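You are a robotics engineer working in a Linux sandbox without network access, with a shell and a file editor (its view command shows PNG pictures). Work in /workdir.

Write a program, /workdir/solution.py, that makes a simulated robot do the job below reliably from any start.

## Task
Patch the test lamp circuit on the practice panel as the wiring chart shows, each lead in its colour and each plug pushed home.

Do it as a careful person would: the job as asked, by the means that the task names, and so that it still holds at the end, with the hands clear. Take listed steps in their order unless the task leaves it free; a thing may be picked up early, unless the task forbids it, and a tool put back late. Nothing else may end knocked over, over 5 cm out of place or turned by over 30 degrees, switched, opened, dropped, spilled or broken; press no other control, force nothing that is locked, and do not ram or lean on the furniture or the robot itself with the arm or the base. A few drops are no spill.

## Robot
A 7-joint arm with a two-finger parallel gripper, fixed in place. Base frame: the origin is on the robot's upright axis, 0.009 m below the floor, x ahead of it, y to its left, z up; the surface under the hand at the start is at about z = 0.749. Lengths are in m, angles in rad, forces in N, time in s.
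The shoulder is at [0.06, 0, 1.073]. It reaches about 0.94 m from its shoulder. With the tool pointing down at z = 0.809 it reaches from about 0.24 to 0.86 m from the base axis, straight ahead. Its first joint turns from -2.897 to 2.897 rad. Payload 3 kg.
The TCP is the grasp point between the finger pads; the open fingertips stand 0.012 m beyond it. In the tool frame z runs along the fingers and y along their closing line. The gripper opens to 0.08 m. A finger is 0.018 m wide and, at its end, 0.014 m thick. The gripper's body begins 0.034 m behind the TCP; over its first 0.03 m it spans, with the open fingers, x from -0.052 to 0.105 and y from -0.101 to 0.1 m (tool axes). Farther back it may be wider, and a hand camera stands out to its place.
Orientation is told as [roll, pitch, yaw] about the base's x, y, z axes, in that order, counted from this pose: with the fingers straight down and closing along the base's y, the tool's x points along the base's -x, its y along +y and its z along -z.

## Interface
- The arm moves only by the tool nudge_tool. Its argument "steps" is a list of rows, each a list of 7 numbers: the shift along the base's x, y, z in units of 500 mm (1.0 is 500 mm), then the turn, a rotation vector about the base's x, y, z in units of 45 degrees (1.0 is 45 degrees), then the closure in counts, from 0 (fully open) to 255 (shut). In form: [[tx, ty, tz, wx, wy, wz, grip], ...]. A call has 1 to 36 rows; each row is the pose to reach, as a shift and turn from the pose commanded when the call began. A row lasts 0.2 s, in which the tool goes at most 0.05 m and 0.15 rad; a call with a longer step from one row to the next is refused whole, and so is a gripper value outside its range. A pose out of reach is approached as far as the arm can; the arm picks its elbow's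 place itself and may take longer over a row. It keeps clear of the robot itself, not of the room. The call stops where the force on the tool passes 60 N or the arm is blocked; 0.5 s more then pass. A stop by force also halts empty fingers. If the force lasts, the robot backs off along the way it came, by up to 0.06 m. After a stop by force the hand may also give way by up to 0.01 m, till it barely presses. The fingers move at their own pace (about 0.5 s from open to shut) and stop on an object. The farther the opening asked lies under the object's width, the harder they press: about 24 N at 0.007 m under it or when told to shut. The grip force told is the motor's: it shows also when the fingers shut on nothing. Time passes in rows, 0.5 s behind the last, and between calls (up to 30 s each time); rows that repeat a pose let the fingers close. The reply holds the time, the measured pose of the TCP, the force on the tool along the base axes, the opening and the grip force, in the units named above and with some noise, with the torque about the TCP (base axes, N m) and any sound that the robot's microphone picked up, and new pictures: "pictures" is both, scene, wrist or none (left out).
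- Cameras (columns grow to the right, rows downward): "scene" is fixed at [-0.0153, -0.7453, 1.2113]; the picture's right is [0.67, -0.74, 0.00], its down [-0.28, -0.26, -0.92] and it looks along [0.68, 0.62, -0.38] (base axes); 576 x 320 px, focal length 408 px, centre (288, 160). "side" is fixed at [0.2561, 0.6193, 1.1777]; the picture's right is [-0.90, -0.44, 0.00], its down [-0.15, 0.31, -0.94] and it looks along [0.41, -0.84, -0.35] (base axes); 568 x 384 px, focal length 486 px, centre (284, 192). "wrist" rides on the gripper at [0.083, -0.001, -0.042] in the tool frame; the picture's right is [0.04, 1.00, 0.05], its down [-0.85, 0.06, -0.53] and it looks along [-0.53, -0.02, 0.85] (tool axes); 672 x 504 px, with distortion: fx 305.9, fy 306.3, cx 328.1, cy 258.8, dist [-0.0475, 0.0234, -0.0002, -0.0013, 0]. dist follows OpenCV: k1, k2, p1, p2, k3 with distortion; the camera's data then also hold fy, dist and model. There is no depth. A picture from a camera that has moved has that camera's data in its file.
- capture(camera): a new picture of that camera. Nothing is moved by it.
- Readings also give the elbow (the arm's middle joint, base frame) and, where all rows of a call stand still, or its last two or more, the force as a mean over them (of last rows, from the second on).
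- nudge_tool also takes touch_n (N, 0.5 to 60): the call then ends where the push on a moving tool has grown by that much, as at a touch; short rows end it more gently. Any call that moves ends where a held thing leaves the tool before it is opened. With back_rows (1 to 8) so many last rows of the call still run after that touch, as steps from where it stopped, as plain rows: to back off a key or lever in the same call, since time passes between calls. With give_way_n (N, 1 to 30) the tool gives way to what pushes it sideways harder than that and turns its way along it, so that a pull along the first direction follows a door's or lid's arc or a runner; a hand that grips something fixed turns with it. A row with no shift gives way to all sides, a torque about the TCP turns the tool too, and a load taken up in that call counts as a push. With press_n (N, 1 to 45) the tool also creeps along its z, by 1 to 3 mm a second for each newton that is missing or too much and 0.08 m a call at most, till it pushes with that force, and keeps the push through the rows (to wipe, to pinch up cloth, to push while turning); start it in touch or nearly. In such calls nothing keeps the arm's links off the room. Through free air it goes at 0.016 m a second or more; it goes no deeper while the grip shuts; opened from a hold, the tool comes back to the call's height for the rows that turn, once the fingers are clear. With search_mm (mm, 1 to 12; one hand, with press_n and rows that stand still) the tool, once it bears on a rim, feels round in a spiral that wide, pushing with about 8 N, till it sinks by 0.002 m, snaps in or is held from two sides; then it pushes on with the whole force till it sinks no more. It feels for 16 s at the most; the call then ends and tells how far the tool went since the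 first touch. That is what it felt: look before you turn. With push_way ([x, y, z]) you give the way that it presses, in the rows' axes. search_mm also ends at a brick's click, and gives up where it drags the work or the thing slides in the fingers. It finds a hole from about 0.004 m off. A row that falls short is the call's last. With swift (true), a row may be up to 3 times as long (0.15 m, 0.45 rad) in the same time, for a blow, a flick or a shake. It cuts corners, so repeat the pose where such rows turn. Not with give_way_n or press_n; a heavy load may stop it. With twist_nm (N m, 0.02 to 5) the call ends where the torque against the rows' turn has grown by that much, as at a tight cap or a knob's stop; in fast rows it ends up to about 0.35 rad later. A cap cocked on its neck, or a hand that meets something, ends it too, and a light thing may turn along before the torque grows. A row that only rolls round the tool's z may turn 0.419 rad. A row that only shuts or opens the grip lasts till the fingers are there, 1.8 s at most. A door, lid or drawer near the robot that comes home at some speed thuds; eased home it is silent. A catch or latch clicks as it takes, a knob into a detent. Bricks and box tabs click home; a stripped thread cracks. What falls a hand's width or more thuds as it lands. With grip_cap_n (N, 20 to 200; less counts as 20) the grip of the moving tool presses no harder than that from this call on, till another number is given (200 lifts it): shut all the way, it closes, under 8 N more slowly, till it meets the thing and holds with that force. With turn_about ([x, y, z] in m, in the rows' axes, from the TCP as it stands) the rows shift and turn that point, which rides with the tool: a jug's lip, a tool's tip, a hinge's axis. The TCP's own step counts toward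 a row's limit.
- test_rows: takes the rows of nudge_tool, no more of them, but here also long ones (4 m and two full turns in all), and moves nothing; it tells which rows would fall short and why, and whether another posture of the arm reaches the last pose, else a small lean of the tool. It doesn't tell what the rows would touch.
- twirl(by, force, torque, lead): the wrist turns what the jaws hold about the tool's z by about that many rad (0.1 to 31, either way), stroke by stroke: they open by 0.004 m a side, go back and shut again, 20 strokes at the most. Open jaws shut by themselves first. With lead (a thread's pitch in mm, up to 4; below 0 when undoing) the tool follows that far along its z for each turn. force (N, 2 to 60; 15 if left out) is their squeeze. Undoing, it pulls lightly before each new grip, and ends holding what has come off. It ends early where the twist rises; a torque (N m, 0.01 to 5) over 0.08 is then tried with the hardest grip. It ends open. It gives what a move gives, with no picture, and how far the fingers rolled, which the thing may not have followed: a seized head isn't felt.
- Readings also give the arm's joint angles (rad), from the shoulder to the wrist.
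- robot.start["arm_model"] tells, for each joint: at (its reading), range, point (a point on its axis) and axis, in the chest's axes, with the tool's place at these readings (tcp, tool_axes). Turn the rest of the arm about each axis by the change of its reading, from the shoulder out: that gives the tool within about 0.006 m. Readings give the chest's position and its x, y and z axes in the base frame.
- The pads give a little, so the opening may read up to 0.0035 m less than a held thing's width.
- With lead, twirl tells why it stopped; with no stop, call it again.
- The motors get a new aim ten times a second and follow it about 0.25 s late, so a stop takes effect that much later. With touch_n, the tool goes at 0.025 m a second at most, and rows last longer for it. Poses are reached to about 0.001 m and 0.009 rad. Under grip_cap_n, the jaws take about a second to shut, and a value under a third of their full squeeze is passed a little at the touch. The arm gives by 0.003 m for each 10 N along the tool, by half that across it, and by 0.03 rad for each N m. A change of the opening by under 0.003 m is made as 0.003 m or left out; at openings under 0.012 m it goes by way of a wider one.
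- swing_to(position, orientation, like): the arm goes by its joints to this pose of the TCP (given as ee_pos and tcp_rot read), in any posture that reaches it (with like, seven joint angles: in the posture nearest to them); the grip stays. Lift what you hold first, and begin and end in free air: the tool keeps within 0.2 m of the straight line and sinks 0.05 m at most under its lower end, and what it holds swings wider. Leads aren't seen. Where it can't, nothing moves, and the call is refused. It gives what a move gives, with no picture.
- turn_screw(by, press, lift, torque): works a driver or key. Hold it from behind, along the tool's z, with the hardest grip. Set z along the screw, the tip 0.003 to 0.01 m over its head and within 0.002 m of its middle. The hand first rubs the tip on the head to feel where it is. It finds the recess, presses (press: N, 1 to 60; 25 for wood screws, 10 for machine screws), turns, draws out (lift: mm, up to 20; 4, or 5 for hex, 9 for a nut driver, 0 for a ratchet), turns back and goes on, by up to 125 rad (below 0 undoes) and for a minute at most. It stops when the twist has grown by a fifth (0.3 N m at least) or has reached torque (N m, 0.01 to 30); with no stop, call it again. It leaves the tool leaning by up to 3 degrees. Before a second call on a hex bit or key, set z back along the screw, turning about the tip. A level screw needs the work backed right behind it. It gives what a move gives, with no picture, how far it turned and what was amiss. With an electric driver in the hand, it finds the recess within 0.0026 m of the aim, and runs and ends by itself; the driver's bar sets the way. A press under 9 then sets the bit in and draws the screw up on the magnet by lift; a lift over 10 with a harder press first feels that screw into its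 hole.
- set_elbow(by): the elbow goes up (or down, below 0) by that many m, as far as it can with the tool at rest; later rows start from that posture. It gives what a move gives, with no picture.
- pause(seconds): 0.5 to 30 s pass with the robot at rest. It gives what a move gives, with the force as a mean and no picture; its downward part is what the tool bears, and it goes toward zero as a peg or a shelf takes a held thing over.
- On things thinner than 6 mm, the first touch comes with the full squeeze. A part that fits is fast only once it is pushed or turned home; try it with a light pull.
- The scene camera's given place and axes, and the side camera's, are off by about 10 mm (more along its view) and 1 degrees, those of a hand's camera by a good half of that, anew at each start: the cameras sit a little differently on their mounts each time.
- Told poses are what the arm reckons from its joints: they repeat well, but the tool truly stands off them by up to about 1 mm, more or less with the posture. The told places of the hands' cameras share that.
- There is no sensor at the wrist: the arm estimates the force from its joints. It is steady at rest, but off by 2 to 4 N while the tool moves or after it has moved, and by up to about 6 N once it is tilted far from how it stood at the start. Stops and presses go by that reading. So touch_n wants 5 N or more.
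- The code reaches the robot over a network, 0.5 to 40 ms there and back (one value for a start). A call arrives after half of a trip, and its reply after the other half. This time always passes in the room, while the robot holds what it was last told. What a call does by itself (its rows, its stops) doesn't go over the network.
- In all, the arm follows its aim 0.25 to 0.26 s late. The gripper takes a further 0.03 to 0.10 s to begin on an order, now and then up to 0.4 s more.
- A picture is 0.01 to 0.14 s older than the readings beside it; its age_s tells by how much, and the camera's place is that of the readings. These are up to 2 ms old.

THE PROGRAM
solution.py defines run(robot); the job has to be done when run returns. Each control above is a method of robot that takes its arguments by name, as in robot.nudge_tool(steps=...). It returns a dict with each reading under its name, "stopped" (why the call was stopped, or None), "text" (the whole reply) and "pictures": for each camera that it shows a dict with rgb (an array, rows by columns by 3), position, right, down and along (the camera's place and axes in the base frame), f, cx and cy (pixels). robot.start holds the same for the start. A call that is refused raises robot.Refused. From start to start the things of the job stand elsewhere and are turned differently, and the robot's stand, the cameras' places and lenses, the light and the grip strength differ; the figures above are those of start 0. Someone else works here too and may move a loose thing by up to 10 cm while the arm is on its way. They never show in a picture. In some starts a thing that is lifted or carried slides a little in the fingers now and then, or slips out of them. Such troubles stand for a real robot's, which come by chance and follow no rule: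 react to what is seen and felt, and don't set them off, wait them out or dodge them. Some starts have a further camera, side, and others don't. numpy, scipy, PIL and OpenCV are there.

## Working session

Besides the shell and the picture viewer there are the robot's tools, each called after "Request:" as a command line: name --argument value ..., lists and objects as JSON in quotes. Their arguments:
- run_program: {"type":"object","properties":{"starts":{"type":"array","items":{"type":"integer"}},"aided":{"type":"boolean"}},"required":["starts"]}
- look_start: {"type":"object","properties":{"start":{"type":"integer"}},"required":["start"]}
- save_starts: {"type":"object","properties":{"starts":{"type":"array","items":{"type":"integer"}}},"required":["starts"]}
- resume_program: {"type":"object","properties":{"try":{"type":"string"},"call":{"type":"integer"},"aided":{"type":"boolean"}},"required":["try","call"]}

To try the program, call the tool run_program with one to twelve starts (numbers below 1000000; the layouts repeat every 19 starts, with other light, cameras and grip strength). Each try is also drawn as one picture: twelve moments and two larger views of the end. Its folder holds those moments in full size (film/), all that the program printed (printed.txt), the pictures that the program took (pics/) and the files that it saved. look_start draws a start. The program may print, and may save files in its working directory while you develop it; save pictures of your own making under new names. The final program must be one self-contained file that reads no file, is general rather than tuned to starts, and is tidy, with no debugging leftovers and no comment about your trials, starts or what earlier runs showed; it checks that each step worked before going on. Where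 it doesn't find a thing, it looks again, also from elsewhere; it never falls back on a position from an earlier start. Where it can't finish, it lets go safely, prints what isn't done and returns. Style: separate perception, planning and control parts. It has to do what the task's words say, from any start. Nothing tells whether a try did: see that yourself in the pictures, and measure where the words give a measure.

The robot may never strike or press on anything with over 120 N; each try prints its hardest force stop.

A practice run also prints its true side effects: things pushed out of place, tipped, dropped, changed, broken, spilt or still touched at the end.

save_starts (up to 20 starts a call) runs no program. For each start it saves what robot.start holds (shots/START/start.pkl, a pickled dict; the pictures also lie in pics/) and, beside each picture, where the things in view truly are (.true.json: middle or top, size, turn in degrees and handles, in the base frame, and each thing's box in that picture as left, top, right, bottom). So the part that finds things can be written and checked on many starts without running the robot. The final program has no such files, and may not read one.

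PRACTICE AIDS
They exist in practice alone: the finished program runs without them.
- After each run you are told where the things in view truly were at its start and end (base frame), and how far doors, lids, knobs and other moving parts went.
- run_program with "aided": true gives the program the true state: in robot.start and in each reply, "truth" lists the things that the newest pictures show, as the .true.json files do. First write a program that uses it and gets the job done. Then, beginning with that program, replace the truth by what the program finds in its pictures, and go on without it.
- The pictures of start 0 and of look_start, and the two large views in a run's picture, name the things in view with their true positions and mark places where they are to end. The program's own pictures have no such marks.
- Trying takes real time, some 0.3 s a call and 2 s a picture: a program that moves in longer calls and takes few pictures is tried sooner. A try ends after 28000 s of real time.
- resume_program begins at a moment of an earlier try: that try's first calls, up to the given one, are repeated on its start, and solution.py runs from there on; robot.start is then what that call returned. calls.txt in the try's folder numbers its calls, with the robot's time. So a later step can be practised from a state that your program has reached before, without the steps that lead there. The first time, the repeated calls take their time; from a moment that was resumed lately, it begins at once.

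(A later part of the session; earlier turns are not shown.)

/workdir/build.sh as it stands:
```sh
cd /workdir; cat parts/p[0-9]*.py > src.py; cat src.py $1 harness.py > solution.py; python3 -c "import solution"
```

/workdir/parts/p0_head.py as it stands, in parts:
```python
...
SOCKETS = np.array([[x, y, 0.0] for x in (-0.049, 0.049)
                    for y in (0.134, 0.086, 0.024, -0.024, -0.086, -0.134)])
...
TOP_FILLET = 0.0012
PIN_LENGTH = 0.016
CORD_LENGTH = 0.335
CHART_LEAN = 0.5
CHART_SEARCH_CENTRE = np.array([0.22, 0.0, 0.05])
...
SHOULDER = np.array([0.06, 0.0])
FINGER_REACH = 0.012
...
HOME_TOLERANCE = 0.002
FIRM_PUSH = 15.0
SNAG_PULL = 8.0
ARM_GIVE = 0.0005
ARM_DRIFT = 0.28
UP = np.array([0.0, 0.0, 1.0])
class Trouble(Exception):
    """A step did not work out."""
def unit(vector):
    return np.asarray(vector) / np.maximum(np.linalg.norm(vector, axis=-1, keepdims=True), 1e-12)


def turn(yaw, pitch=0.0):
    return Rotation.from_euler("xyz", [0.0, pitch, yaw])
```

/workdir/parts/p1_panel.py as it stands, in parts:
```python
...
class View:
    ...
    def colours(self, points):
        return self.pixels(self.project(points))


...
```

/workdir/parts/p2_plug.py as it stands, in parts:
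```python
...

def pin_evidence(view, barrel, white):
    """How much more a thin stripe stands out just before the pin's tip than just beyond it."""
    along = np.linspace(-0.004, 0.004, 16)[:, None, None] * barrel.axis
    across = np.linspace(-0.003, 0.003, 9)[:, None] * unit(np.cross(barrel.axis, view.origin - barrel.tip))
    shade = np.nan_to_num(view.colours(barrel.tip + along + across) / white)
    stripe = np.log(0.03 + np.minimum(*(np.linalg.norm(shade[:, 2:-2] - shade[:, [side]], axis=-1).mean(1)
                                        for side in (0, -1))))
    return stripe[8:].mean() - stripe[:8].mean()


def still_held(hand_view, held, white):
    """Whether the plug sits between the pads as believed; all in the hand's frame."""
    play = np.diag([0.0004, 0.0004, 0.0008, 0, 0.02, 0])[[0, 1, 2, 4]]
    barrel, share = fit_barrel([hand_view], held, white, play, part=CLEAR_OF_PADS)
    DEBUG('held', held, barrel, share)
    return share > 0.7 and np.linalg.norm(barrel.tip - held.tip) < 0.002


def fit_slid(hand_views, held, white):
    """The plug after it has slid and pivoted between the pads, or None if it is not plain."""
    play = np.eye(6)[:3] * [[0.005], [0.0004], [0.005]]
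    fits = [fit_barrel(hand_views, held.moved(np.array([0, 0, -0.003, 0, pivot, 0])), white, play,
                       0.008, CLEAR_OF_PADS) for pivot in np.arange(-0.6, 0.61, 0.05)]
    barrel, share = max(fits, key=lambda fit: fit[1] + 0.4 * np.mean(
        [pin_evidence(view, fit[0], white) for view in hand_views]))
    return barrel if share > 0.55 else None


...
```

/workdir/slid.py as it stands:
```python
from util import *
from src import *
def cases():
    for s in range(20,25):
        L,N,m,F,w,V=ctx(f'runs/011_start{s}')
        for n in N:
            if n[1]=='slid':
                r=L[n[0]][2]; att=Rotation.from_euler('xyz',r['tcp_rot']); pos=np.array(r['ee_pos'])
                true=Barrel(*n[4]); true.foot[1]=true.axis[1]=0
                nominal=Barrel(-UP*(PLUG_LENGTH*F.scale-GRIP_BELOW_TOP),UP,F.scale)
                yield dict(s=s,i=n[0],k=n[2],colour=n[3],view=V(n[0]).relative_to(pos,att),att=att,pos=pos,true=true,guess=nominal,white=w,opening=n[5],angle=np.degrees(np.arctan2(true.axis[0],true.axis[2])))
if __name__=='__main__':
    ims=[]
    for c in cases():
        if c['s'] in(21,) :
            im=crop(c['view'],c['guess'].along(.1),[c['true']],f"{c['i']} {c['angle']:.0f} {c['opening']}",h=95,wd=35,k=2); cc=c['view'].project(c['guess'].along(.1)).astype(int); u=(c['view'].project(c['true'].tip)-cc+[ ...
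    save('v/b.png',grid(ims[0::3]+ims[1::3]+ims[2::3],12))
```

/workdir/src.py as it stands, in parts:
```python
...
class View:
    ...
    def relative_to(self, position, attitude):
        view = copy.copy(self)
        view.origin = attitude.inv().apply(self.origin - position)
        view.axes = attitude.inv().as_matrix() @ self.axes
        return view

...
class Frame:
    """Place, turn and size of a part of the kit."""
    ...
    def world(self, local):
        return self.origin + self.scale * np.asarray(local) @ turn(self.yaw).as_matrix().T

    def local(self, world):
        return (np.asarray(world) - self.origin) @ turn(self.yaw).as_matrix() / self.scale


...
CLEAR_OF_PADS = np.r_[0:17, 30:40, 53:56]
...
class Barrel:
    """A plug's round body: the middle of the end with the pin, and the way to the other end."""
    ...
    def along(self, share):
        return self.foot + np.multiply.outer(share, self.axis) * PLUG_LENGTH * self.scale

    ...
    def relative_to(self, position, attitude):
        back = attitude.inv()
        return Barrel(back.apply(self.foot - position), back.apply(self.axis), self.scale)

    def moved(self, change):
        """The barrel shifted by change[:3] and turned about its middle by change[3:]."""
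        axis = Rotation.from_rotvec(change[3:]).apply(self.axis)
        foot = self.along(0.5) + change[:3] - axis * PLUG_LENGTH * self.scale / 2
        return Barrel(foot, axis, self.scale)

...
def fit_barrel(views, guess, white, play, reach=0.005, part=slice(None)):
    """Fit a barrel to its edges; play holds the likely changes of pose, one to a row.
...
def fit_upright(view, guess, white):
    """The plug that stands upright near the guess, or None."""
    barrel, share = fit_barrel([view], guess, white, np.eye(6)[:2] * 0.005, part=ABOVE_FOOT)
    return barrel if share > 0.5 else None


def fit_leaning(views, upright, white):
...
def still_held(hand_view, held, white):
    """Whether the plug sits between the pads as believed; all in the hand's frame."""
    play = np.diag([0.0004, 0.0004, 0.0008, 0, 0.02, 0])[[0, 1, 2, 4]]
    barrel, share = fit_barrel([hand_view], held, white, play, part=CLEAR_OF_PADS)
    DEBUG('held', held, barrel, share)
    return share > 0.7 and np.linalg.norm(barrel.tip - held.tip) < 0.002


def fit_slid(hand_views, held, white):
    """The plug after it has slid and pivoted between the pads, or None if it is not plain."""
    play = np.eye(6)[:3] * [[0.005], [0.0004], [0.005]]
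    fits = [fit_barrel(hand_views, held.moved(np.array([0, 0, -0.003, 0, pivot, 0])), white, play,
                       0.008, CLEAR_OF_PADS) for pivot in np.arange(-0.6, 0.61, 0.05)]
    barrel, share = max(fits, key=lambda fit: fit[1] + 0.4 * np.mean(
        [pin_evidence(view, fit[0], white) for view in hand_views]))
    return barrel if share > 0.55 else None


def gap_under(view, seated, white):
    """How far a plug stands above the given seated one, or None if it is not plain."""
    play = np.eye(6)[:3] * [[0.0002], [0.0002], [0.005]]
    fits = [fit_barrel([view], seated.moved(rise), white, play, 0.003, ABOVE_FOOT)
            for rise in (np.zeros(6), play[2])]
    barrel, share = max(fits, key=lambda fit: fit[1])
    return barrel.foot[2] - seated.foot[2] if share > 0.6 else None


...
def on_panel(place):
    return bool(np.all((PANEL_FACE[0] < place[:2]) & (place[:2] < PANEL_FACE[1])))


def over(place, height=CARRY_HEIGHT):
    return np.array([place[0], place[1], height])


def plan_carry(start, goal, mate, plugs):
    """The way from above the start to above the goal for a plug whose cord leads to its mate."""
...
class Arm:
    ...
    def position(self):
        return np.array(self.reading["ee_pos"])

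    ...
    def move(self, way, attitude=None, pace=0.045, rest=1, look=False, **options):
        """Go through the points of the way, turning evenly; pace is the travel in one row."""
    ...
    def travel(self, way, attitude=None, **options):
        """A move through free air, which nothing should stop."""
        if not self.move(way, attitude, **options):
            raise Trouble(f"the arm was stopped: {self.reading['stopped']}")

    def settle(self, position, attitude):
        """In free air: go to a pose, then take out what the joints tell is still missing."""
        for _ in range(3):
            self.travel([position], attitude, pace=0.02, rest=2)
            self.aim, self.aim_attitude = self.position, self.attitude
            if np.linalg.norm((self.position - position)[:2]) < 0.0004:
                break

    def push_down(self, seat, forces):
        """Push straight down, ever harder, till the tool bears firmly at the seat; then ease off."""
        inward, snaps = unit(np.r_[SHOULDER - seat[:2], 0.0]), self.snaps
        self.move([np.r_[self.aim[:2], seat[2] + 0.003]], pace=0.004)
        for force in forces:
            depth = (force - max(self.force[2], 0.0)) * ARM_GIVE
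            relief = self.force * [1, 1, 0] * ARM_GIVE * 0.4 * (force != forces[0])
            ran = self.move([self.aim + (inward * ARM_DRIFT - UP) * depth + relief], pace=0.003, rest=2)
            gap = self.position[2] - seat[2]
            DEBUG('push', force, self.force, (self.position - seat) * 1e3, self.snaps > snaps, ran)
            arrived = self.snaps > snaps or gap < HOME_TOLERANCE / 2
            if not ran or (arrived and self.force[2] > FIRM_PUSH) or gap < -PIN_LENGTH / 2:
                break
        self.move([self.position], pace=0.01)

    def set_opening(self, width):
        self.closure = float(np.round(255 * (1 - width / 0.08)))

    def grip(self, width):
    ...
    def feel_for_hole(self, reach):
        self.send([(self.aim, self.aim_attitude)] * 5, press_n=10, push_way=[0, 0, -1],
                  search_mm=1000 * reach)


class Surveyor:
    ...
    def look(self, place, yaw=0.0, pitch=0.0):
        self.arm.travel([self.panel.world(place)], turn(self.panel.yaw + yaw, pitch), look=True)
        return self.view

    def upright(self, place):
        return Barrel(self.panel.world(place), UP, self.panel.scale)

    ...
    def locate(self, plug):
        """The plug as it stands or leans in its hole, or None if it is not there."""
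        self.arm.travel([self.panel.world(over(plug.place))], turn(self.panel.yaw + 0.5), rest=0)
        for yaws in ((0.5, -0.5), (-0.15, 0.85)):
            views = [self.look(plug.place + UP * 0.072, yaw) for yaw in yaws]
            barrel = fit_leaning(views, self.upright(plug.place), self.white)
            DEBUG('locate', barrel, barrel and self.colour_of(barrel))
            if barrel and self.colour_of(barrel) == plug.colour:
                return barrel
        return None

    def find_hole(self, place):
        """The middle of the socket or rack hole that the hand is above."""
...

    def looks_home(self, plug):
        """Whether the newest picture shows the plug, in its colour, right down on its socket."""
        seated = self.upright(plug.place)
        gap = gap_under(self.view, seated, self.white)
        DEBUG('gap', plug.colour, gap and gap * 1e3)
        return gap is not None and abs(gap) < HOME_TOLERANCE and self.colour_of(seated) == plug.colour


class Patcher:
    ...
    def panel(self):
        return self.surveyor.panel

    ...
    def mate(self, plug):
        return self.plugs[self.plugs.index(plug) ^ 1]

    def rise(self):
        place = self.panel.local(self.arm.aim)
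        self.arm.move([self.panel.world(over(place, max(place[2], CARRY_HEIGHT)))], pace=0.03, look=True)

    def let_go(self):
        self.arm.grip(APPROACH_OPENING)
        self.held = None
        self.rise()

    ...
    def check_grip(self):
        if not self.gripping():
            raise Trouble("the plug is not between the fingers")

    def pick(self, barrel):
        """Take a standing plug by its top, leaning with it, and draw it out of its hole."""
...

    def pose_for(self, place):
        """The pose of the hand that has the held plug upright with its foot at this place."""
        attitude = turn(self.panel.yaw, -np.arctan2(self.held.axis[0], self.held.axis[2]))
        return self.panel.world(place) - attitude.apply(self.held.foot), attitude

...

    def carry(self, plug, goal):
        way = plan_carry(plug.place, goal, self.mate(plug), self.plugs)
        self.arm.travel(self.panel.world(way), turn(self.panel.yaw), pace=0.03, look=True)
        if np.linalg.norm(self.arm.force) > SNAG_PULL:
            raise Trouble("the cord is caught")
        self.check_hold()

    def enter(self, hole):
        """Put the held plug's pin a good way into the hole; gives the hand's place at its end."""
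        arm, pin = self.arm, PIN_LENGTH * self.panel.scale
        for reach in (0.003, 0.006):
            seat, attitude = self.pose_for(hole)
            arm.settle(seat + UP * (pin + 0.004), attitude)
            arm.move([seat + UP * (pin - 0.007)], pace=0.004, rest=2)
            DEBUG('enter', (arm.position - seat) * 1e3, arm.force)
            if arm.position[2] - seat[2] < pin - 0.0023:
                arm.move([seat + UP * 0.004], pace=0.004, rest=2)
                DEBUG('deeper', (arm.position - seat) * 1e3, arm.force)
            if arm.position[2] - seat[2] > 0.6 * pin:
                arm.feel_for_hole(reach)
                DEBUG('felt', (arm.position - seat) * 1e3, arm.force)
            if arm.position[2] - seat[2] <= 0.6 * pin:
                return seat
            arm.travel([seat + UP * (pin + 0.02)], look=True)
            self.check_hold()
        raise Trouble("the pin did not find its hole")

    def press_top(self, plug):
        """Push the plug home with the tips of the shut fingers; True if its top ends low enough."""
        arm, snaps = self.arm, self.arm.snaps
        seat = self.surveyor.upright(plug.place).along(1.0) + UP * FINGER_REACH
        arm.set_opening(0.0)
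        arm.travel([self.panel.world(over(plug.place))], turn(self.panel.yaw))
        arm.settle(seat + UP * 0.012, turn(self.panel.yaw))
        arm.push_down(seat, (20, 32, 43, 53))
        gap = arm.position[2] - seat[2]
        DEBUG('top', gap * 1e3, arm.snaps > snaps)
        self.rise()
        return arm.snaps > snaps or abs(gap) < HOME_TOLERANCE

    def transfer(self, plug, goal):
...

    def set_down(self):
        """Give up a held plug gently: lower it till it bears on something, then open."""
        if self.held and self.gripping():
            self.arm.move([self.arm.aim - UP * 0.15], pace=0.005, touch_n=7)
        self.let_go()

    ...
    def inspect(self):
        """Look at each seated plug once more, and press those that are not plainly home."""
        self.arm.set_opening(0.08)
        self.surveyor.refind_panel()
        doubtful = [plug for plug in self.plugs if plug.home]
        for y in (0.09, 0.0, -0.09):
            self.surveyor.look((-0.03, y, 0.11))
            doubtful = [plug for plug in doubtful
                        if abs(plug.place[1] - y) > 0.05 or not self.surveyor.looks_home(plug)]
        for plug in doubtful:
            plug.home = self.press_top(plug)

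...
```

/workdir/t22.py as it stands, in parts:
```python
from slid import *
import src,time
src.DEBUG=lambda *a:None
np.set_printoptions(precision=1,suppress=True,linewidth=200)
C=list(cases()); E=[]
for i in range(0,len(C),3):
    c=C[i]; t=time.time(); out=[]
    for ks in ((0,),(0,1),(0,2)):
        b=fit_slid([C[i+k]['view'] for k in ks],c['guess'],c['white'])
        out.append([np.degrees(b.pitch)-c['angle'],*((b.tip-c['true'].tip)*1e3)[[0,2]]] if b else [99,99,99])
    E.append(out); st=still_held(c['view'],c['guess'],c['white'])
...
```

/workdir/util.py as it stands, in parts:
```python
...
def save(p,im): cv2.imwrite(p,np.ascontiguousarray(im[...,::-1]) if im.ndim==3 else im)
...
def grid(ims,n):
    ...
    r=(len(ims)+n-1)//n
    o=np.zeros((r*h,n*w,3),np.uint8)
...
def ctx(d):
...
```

View /workdir/v/b.png

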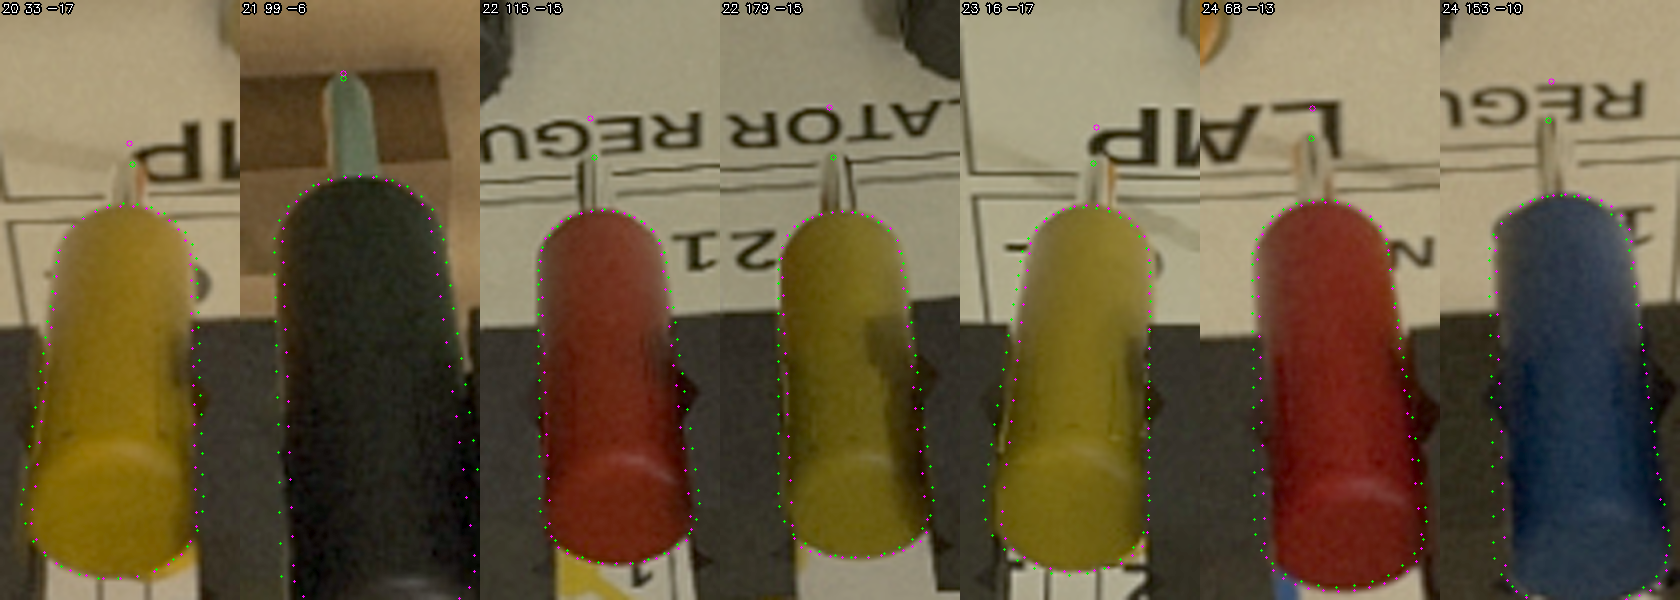

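```bash
cd /workdir && python3 - <<'EOF'
p='/workdir/parts/p2_plug.py'; s=open(p).read()
a=s.index("def pin_evidence"); b=s.index("def still_held")
s=s[:a]+'''def pin_evidence(views, barrel, white):
    """How much more a thin stripe shows in all views just before the pin's tip than beyond it."""
    middle = barrel.tip + np.linspace(-0.0045, 0.0035, 16)[:, None, None] * barrel.axis
    stripes = []
    for view in views:
        sideways = unit(np.cross(barrel.axis, view.origin - barrel.tip))
        shade = np.nan_to_num(view.colours(middle + np.linspace(-0.003, 0.003, 9)[:, None] * sideways))
        stripes += [np.linalg.norm((shade[:, 2:-2] - shade[:, [side]]) / white, axis=-1).mean(1)
                    for side in (0, -1)]
    stripe = np.log(0.03 + np.min(stripes, axis=0))
    return stripe[8:].mean() - stripe[:8].mean()


'''+s[b:]
s=s.replace('''fit[1] + 0.4 * np.mean(
        [pin_evidence(view, fit[0], white) for view in hand_views]))''','''fit[1] + 0.5 * pin_evidence(hand_views, fit[0], white))''')
open(p,'w').write(s)
EOF
sh build.sh; sed -i 's/for ks in ((0,),(0,1),(0,2))/for ks in ((0,1),(0,2),(0,1,2))/' t22.py; timeout 570 python3 t22.py
```

```text
20 33 yellow -17 [10.  0. -1.] False [ 3.1  2.3 -2.5] [ 0.2  0.9 -0.5] [ 3.1  2.2 -2.5]
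20 65 red -2 [-0.7  0.   0.9] True [ 4.5 -2.  -1.2] [ 4.5 -2.3 -1. ] [ 4.5 -2.5 -0.7]
21 66 red 4 [-4.9  0.   1. ] True [-4.  -0.   1.1] [-1.1 -0.3  0.5] [-4.   3.3 -1.8]
21 97 black -6 [7.3 0.  0.2] False [ 2.8  4.5 -4. ] [ 2.8  4.6 -4.2] [  5.6  16.5 -14.7]
21 115 red 8 [-5.7  0.  -1.5] False [-5.5  0.9  0.7] [ 0.3  3.6 -3.8] [-5.5  0.8  0.8]
23 16 yellow -17 [11.6  0.  -0.4] False [14.5  2.3 -7.4] [ 3.   0.6 -2. ] [ 5.9  0.8 -3.4]
23 52 red 1 [-0.8  0.  -1.9] True [-1.1 -0.2  0.8] [ 1.8 -0.8  0.3] [-1.1 -0.3  0.9]
23 118 red -12 [ 9.6  0.  -2.5] False [ 1.   1.3 -0.9] [ 3.8  2.  -2.6] [ 1.   1.5 -1.2]
24 100 black -24 [18.8  0.  -0.1] False [-4.7 -3.   3.7] [ 1.   0.1 -0.6] [ 1.   0.2 -0.6]
5.693140983581543
[[2.1 0.7 0.4]
 [2.  0.5 0.5]
 [2.1 0.6 0.4]] [[4.4 2.  1.4]
 [3.9 1.9 1.7]
 [4.3 2.1 1.7]]
```

```bash
cd /workdir && python3 - <<'EOF'
p='/workdir/parts/p2_plug.py'; s=open(p).read()
a=s.index("def fit_slid"); b=s.index("def gap_under")
s=s[:a]+'''def fit_slid(hand_views, held, white):
    """The plug after it has slid and pivoted between the pads, or None if it is not plain."""
    def merit(fit):
        slide = np.linalg.norm(fit[0].along(0.5) - held.along(0.5))
        return fit[1] + 0.5 * pin_evidence(hand_views, fit[0], white) - (slide / 0.02) ** 2

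    play = np.eye(6)[:3] * [[0.005], [0.0004], [0.005]]
    guesses = [held.moved(np.array([0, 0, -0.002, 0, pivot, 0])) for pivot in np.linspace(-0.6, 0.6, 25)]
    barrel, share = max((fit_barrel(hand_views, guess, white, play, 0.008, CLEAR_OF_PADS)
                         for guess in guesses), key=merit)
    return barrel if share > 0.55 else None


'''+s[b:]
open(p,'w').write(s)

p='/workdir/parts/p4_arm.py'; s=open(p).read()
a=s.index('    def push_down'); b=s.index('    def set_opening')
s=s[:a]+'''    def push_down(self, seat, forces):
        """Push straight down, ever harder, till the tool bears firmly at the seat; then ease off."""
        way, snaps = unit(np.r_[SHOULDER - seat[:2], 0.0]) * ARM_DRIFT - UP, self.snaps
        for force in forces:
            depth = max(force - max(self.force[2], 0.0), 0.0) * ARM_GIVE
            relief = self.force * [1, 1, 0] * ARM_GIVE * 0.4 * (force != forces[0])
            ran = self.move([self.aim + way * depth + relief], pace=0.003, rest=2)
            gap = self.position[2] - seat[2]
            DEBUG('push', force, self.force, (self.position - seat) * 1e3, self.snaps > snaps, ran)
            arrived = self.snaps > snaps or gap < HOME_TOLERANCE / 2
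            if not ran or (arrived and self.force[2] > FIRM_PUSH) or gap < -PIN_LENGTH / 2:
                break
        self.move([self.position], pace=0.01)

    def lower_to(self, height):
        self.move([np.r_[self.aim[:2], height]], pace=0.004, rest=2)

'''+s[b:]
open(p,'w').write(s)

p='/workdir/parts/p5_job.py'; s=open(p).read()
s=s.replace('''    def looks_home(self, plug):''','''    def measure_hold(self, held):
        """How the plug sits in the fingers now; if it has slid, see it against other backdrops."""
        arm, here = self.arm, self.arm.aim
        views = [self.view.relative_to(arm.position, arm.attitude)]
        if still_held(views[0], held, self.white):
            return held
        for shift in ((-0.035, 0.0, 0.0), (0.0, 0.0, -0.015)):
            arm.travel([here + turn(self.panel.yaw).apply(shift)], look=True)
            views.append(self.view.relative_to(arm.position, arm.attitude))
        slid = fit_slid(views, held, self.white)
        DEBUG('slid', held, slid)
        return slid or held

    def looks_home(self, plug):''')
a=s.index('    def pose_for'); b=s.index('    def set_down')
s=s[:a]+'''    def carry(self, plug, goal):
        """Take the held plug to above the goal; if the cord catches, go back the same way."""
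        arm = self.arm
        way = self.panel.world(plan_carry(self.panel.local(arm.aim), goal, self.mate(plug), self.plugs))
        arm.travel(way, turn(self.panel.yaw), pace=0.03, look=True)
        DEBUG('carried', arm.force)
        if np.linalg.norm(arm.force) > SNAG_PULL:
            arm.travel(way[::-1], pace=0.03)
            raise Trouble("the cord was caught")

    def enter(self, hole, reach):
        """Put the held plug upright into the hole and push it down; gives the gap that is left."""
        arm, pin = self.arm, PIN_LENGTH * self.panel.scale
        attitude = turn(self.panel.yaw, -self.held.pitch)
        seat = self.panel.world(hole) - attitude.apply(self.held.foot)

        def started():
            return arm.position[2] < seat[2] + pin - PIN_POINT

        arm.settle(seat + UP * (pin + 0.004), attitude)
        arm.lower_to(seat[2] + pin - 0.007)
        DEBUG('enter', (arm.position - seat) * 1e3, arm.force)
        if not started():
            arm.feel_for_hole(reach)
            DEBUG('felt', (arm.position - seat) * 1e3, arm.force)
        if not started():
            arm.push_down(seat, (FIRM_PUSH,))
        if started() and on_panel(hole):
            arm.lower_to(seat[2] + 0.003)
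            arm.push_down(seat, (24, 33, 42))
        elif started():
            arm.lower_to(seat[2] - 0.001)
        return arm.position[2] - seat[2]

    def insert(self, goal):
        """Get the held plug's pin into the hole at the goal; gives the hole's true place."""
        for reach in (0.003, 0.005):
            self.check_grip()
            hole = self.surveyor.find_hole(goal)
            self.held = self.surveyor.measure_hold(self.held)
            if self.enter(hole, reach) < PIN_LENGTH / 2:
                self.check_grip()
                return hole
            self.rise()
        raise Trouble("the pin did not find its hole")

    def press_top(self, plug):
        """Push the plug home with the tips of the shut fingers; True if its top ends low enough."""
        arm, snaps = self.arm, self.arm.snaps
        seat = self.surveyor.upright(plug.place).along(1.0) + UP * FINGER_REACH
        arm.set_opening(0.0)
        arm.travel([self.panel.world(over(plug.place))], turn(self.panel.yaw))
        arm.settle(seat + UP * 0.012, turn(self.panel.yaw))
        arm.lower_to(seat[2] + 0.003)
        arm.push_down(seat, (22, 33, 43, 53))
        gap = arm.position[2] - seat[2]
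        DEBUG('top', gap * 1e3, arm.snaps > snaps)
        self.rise()
        return arm.snaps > snaps or abs(gap) < HOME_TOLERANCE

    def transfer(self, plug, goal):
        """Take the plug to a rack hole and stand it there, or to a socket and push it home."""
        snaps = self.arm.snaps
        if self.held is None:
            self.pick(self.surveyor.locate(plug))
        self.carry(plug, goal)
        plug.place = self.insert(goal)
        self.let_go()
        if on_panel(goal):
            plug.home = (self.arm.snaps > snaps and self.surveyor.looks_home(plug)) or self.press_top(plug)
        else:
            self.surveyor.locate(plug)

'''+s[b:]
s=s.replace('''"""The plug as it stands or leans in its hole, or None if it is not there."""''','''"""The plug as it stands or leans in its hole."""''')
s=s.replace('''                return barrel
        return None
''','''                return barrel
        raise Trouble("the plug was not found in its hole")
''')
s=s.replace('''        doubtful = [plug for plug in self.plugs if plug.home]
        for y in (0.09, 0.0, -0.09):
            self.surveyor.look((-0.03, y, 0.11))
            doubtful = [plug for plug in doubtful
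                        if abs(plug.place[1] - y) > 0.05 or not self.surveyor.looks_home(plug)]
''','''        doubtful = [plug for plug in self.plugs if on_panel(plug.place)]
        for y in (0.09, 0.0, -0.09):
            self.surveyor.look((-0.03, y, 0.11))
            doubtful = [plug for plug in doubtful if not (
                plug.home and abs(plug.place[1] - y) < 0.05 and self.surveyor.looks_home(plug))]
''')
open(p,'w').write(s)
p='/workdir/parts/p0_head.py'; s=open(p).read()
s=s.replace("PIN_LENGTH = 0.016\n","PIN_LENGTH = 0.016\nPIN_POINT = 0.0028\n")
open(p,'w').write(s)
EOF
sh build.sh
cat > marg.py <<'EOF'
from util import *
from src import *
import sys,collections
np.set_printoptions(precision=1,suppress=True,linewidth=220)
D=collections.defaultdict(list); ims=[]
for d in sys.argv[1:]:
    L,N,m,F,w,V=ctx('runs/'+d); B=turn(F.yaw).inv(); k=-1; ev=[]; G=[]
    for n in N:
        if n[1]=='PLUG': k+=1; cur=n[3]
        if n[1]=='locate' and n[2]:
            b=Barrel(*n[2]); D['lift',k].append((F.local(b.foot)[2]+.023)*1e3); D['lean',k].append(np.degrees(np.arccos(b.axis[2])))
        if n[1]=='held': D['held',k].append(np.linalg.norm(Barrel(*n[3]).tip-Barrel(*n[2]).tip)*1e3); D['miss%',k].append(100-100*n[4])
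        if n[1]=='carried': D['Fcarry',k].append(np.linalg.norm(n[2]))
        if n[1]=='at grip': D['griperr',k].append(np.linalg.norm(n[2]))
        if n[1]=='hole' and n[2] is not None: D['hole',k].append(np.linalg.norm(n[2]))
        if n[1] in('hole','locate','chart') and n[2] is None: ev.append(f'NO{n[1]}@{n[0]}')
        if n[1]=='enter': D['enter',k].append(n[2][2]-16*F.scale)
        if n[1]=='felt': ev.append(f'felt{cur}:{n[2][2]:.0f}')
        if n[1]=='slid': ev.append(f'SLID{cur}@{n[0]}:'+(f'{np.degrees(Barrel(*n[3]).pitch):.0f}deg{(Barrel(*n[3]).along(.5)-Barrel(*n[2]).along(.5))*1e3}' if n[3] else 'None'))
        if n[1]=='top': ev.append(f'T@{n[0]}:{n[2]:.1f}'+'S'*n[3])
        if n[1]=='follow': ev.append('follow'+(f'{abs(Frame(*n[2]).world(SOCKETS)-F.world(SOCKETS)).max()*1e3:.1f}' if n[2] else 'None')); G=[]
        if n[1]=='gap': G.append(np.nan if n[3] is None else n[3])
        if n[1]=='push': D['push',k].append(n[3][2])
    print(d,'snaps',sum('heard: snap' in l[2]['text'] for l in L),*ev,np.array(G))
    ims.append(cv2.resize(V(max(i for i in range(len(L)) if L[i][2]['pictures'])).rgb[60:],None,fx=.7,fy=.7,interpolation=cv2.INTER_AREA))
for key in sorted({k[0] for k in D}): print(key.ljust(8),np.array([max(D[key,k]) for k in range(13) if D[key,k]]))
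save('v/a.png',grid(ims,4))
EOF
```

```text
(no output)
```

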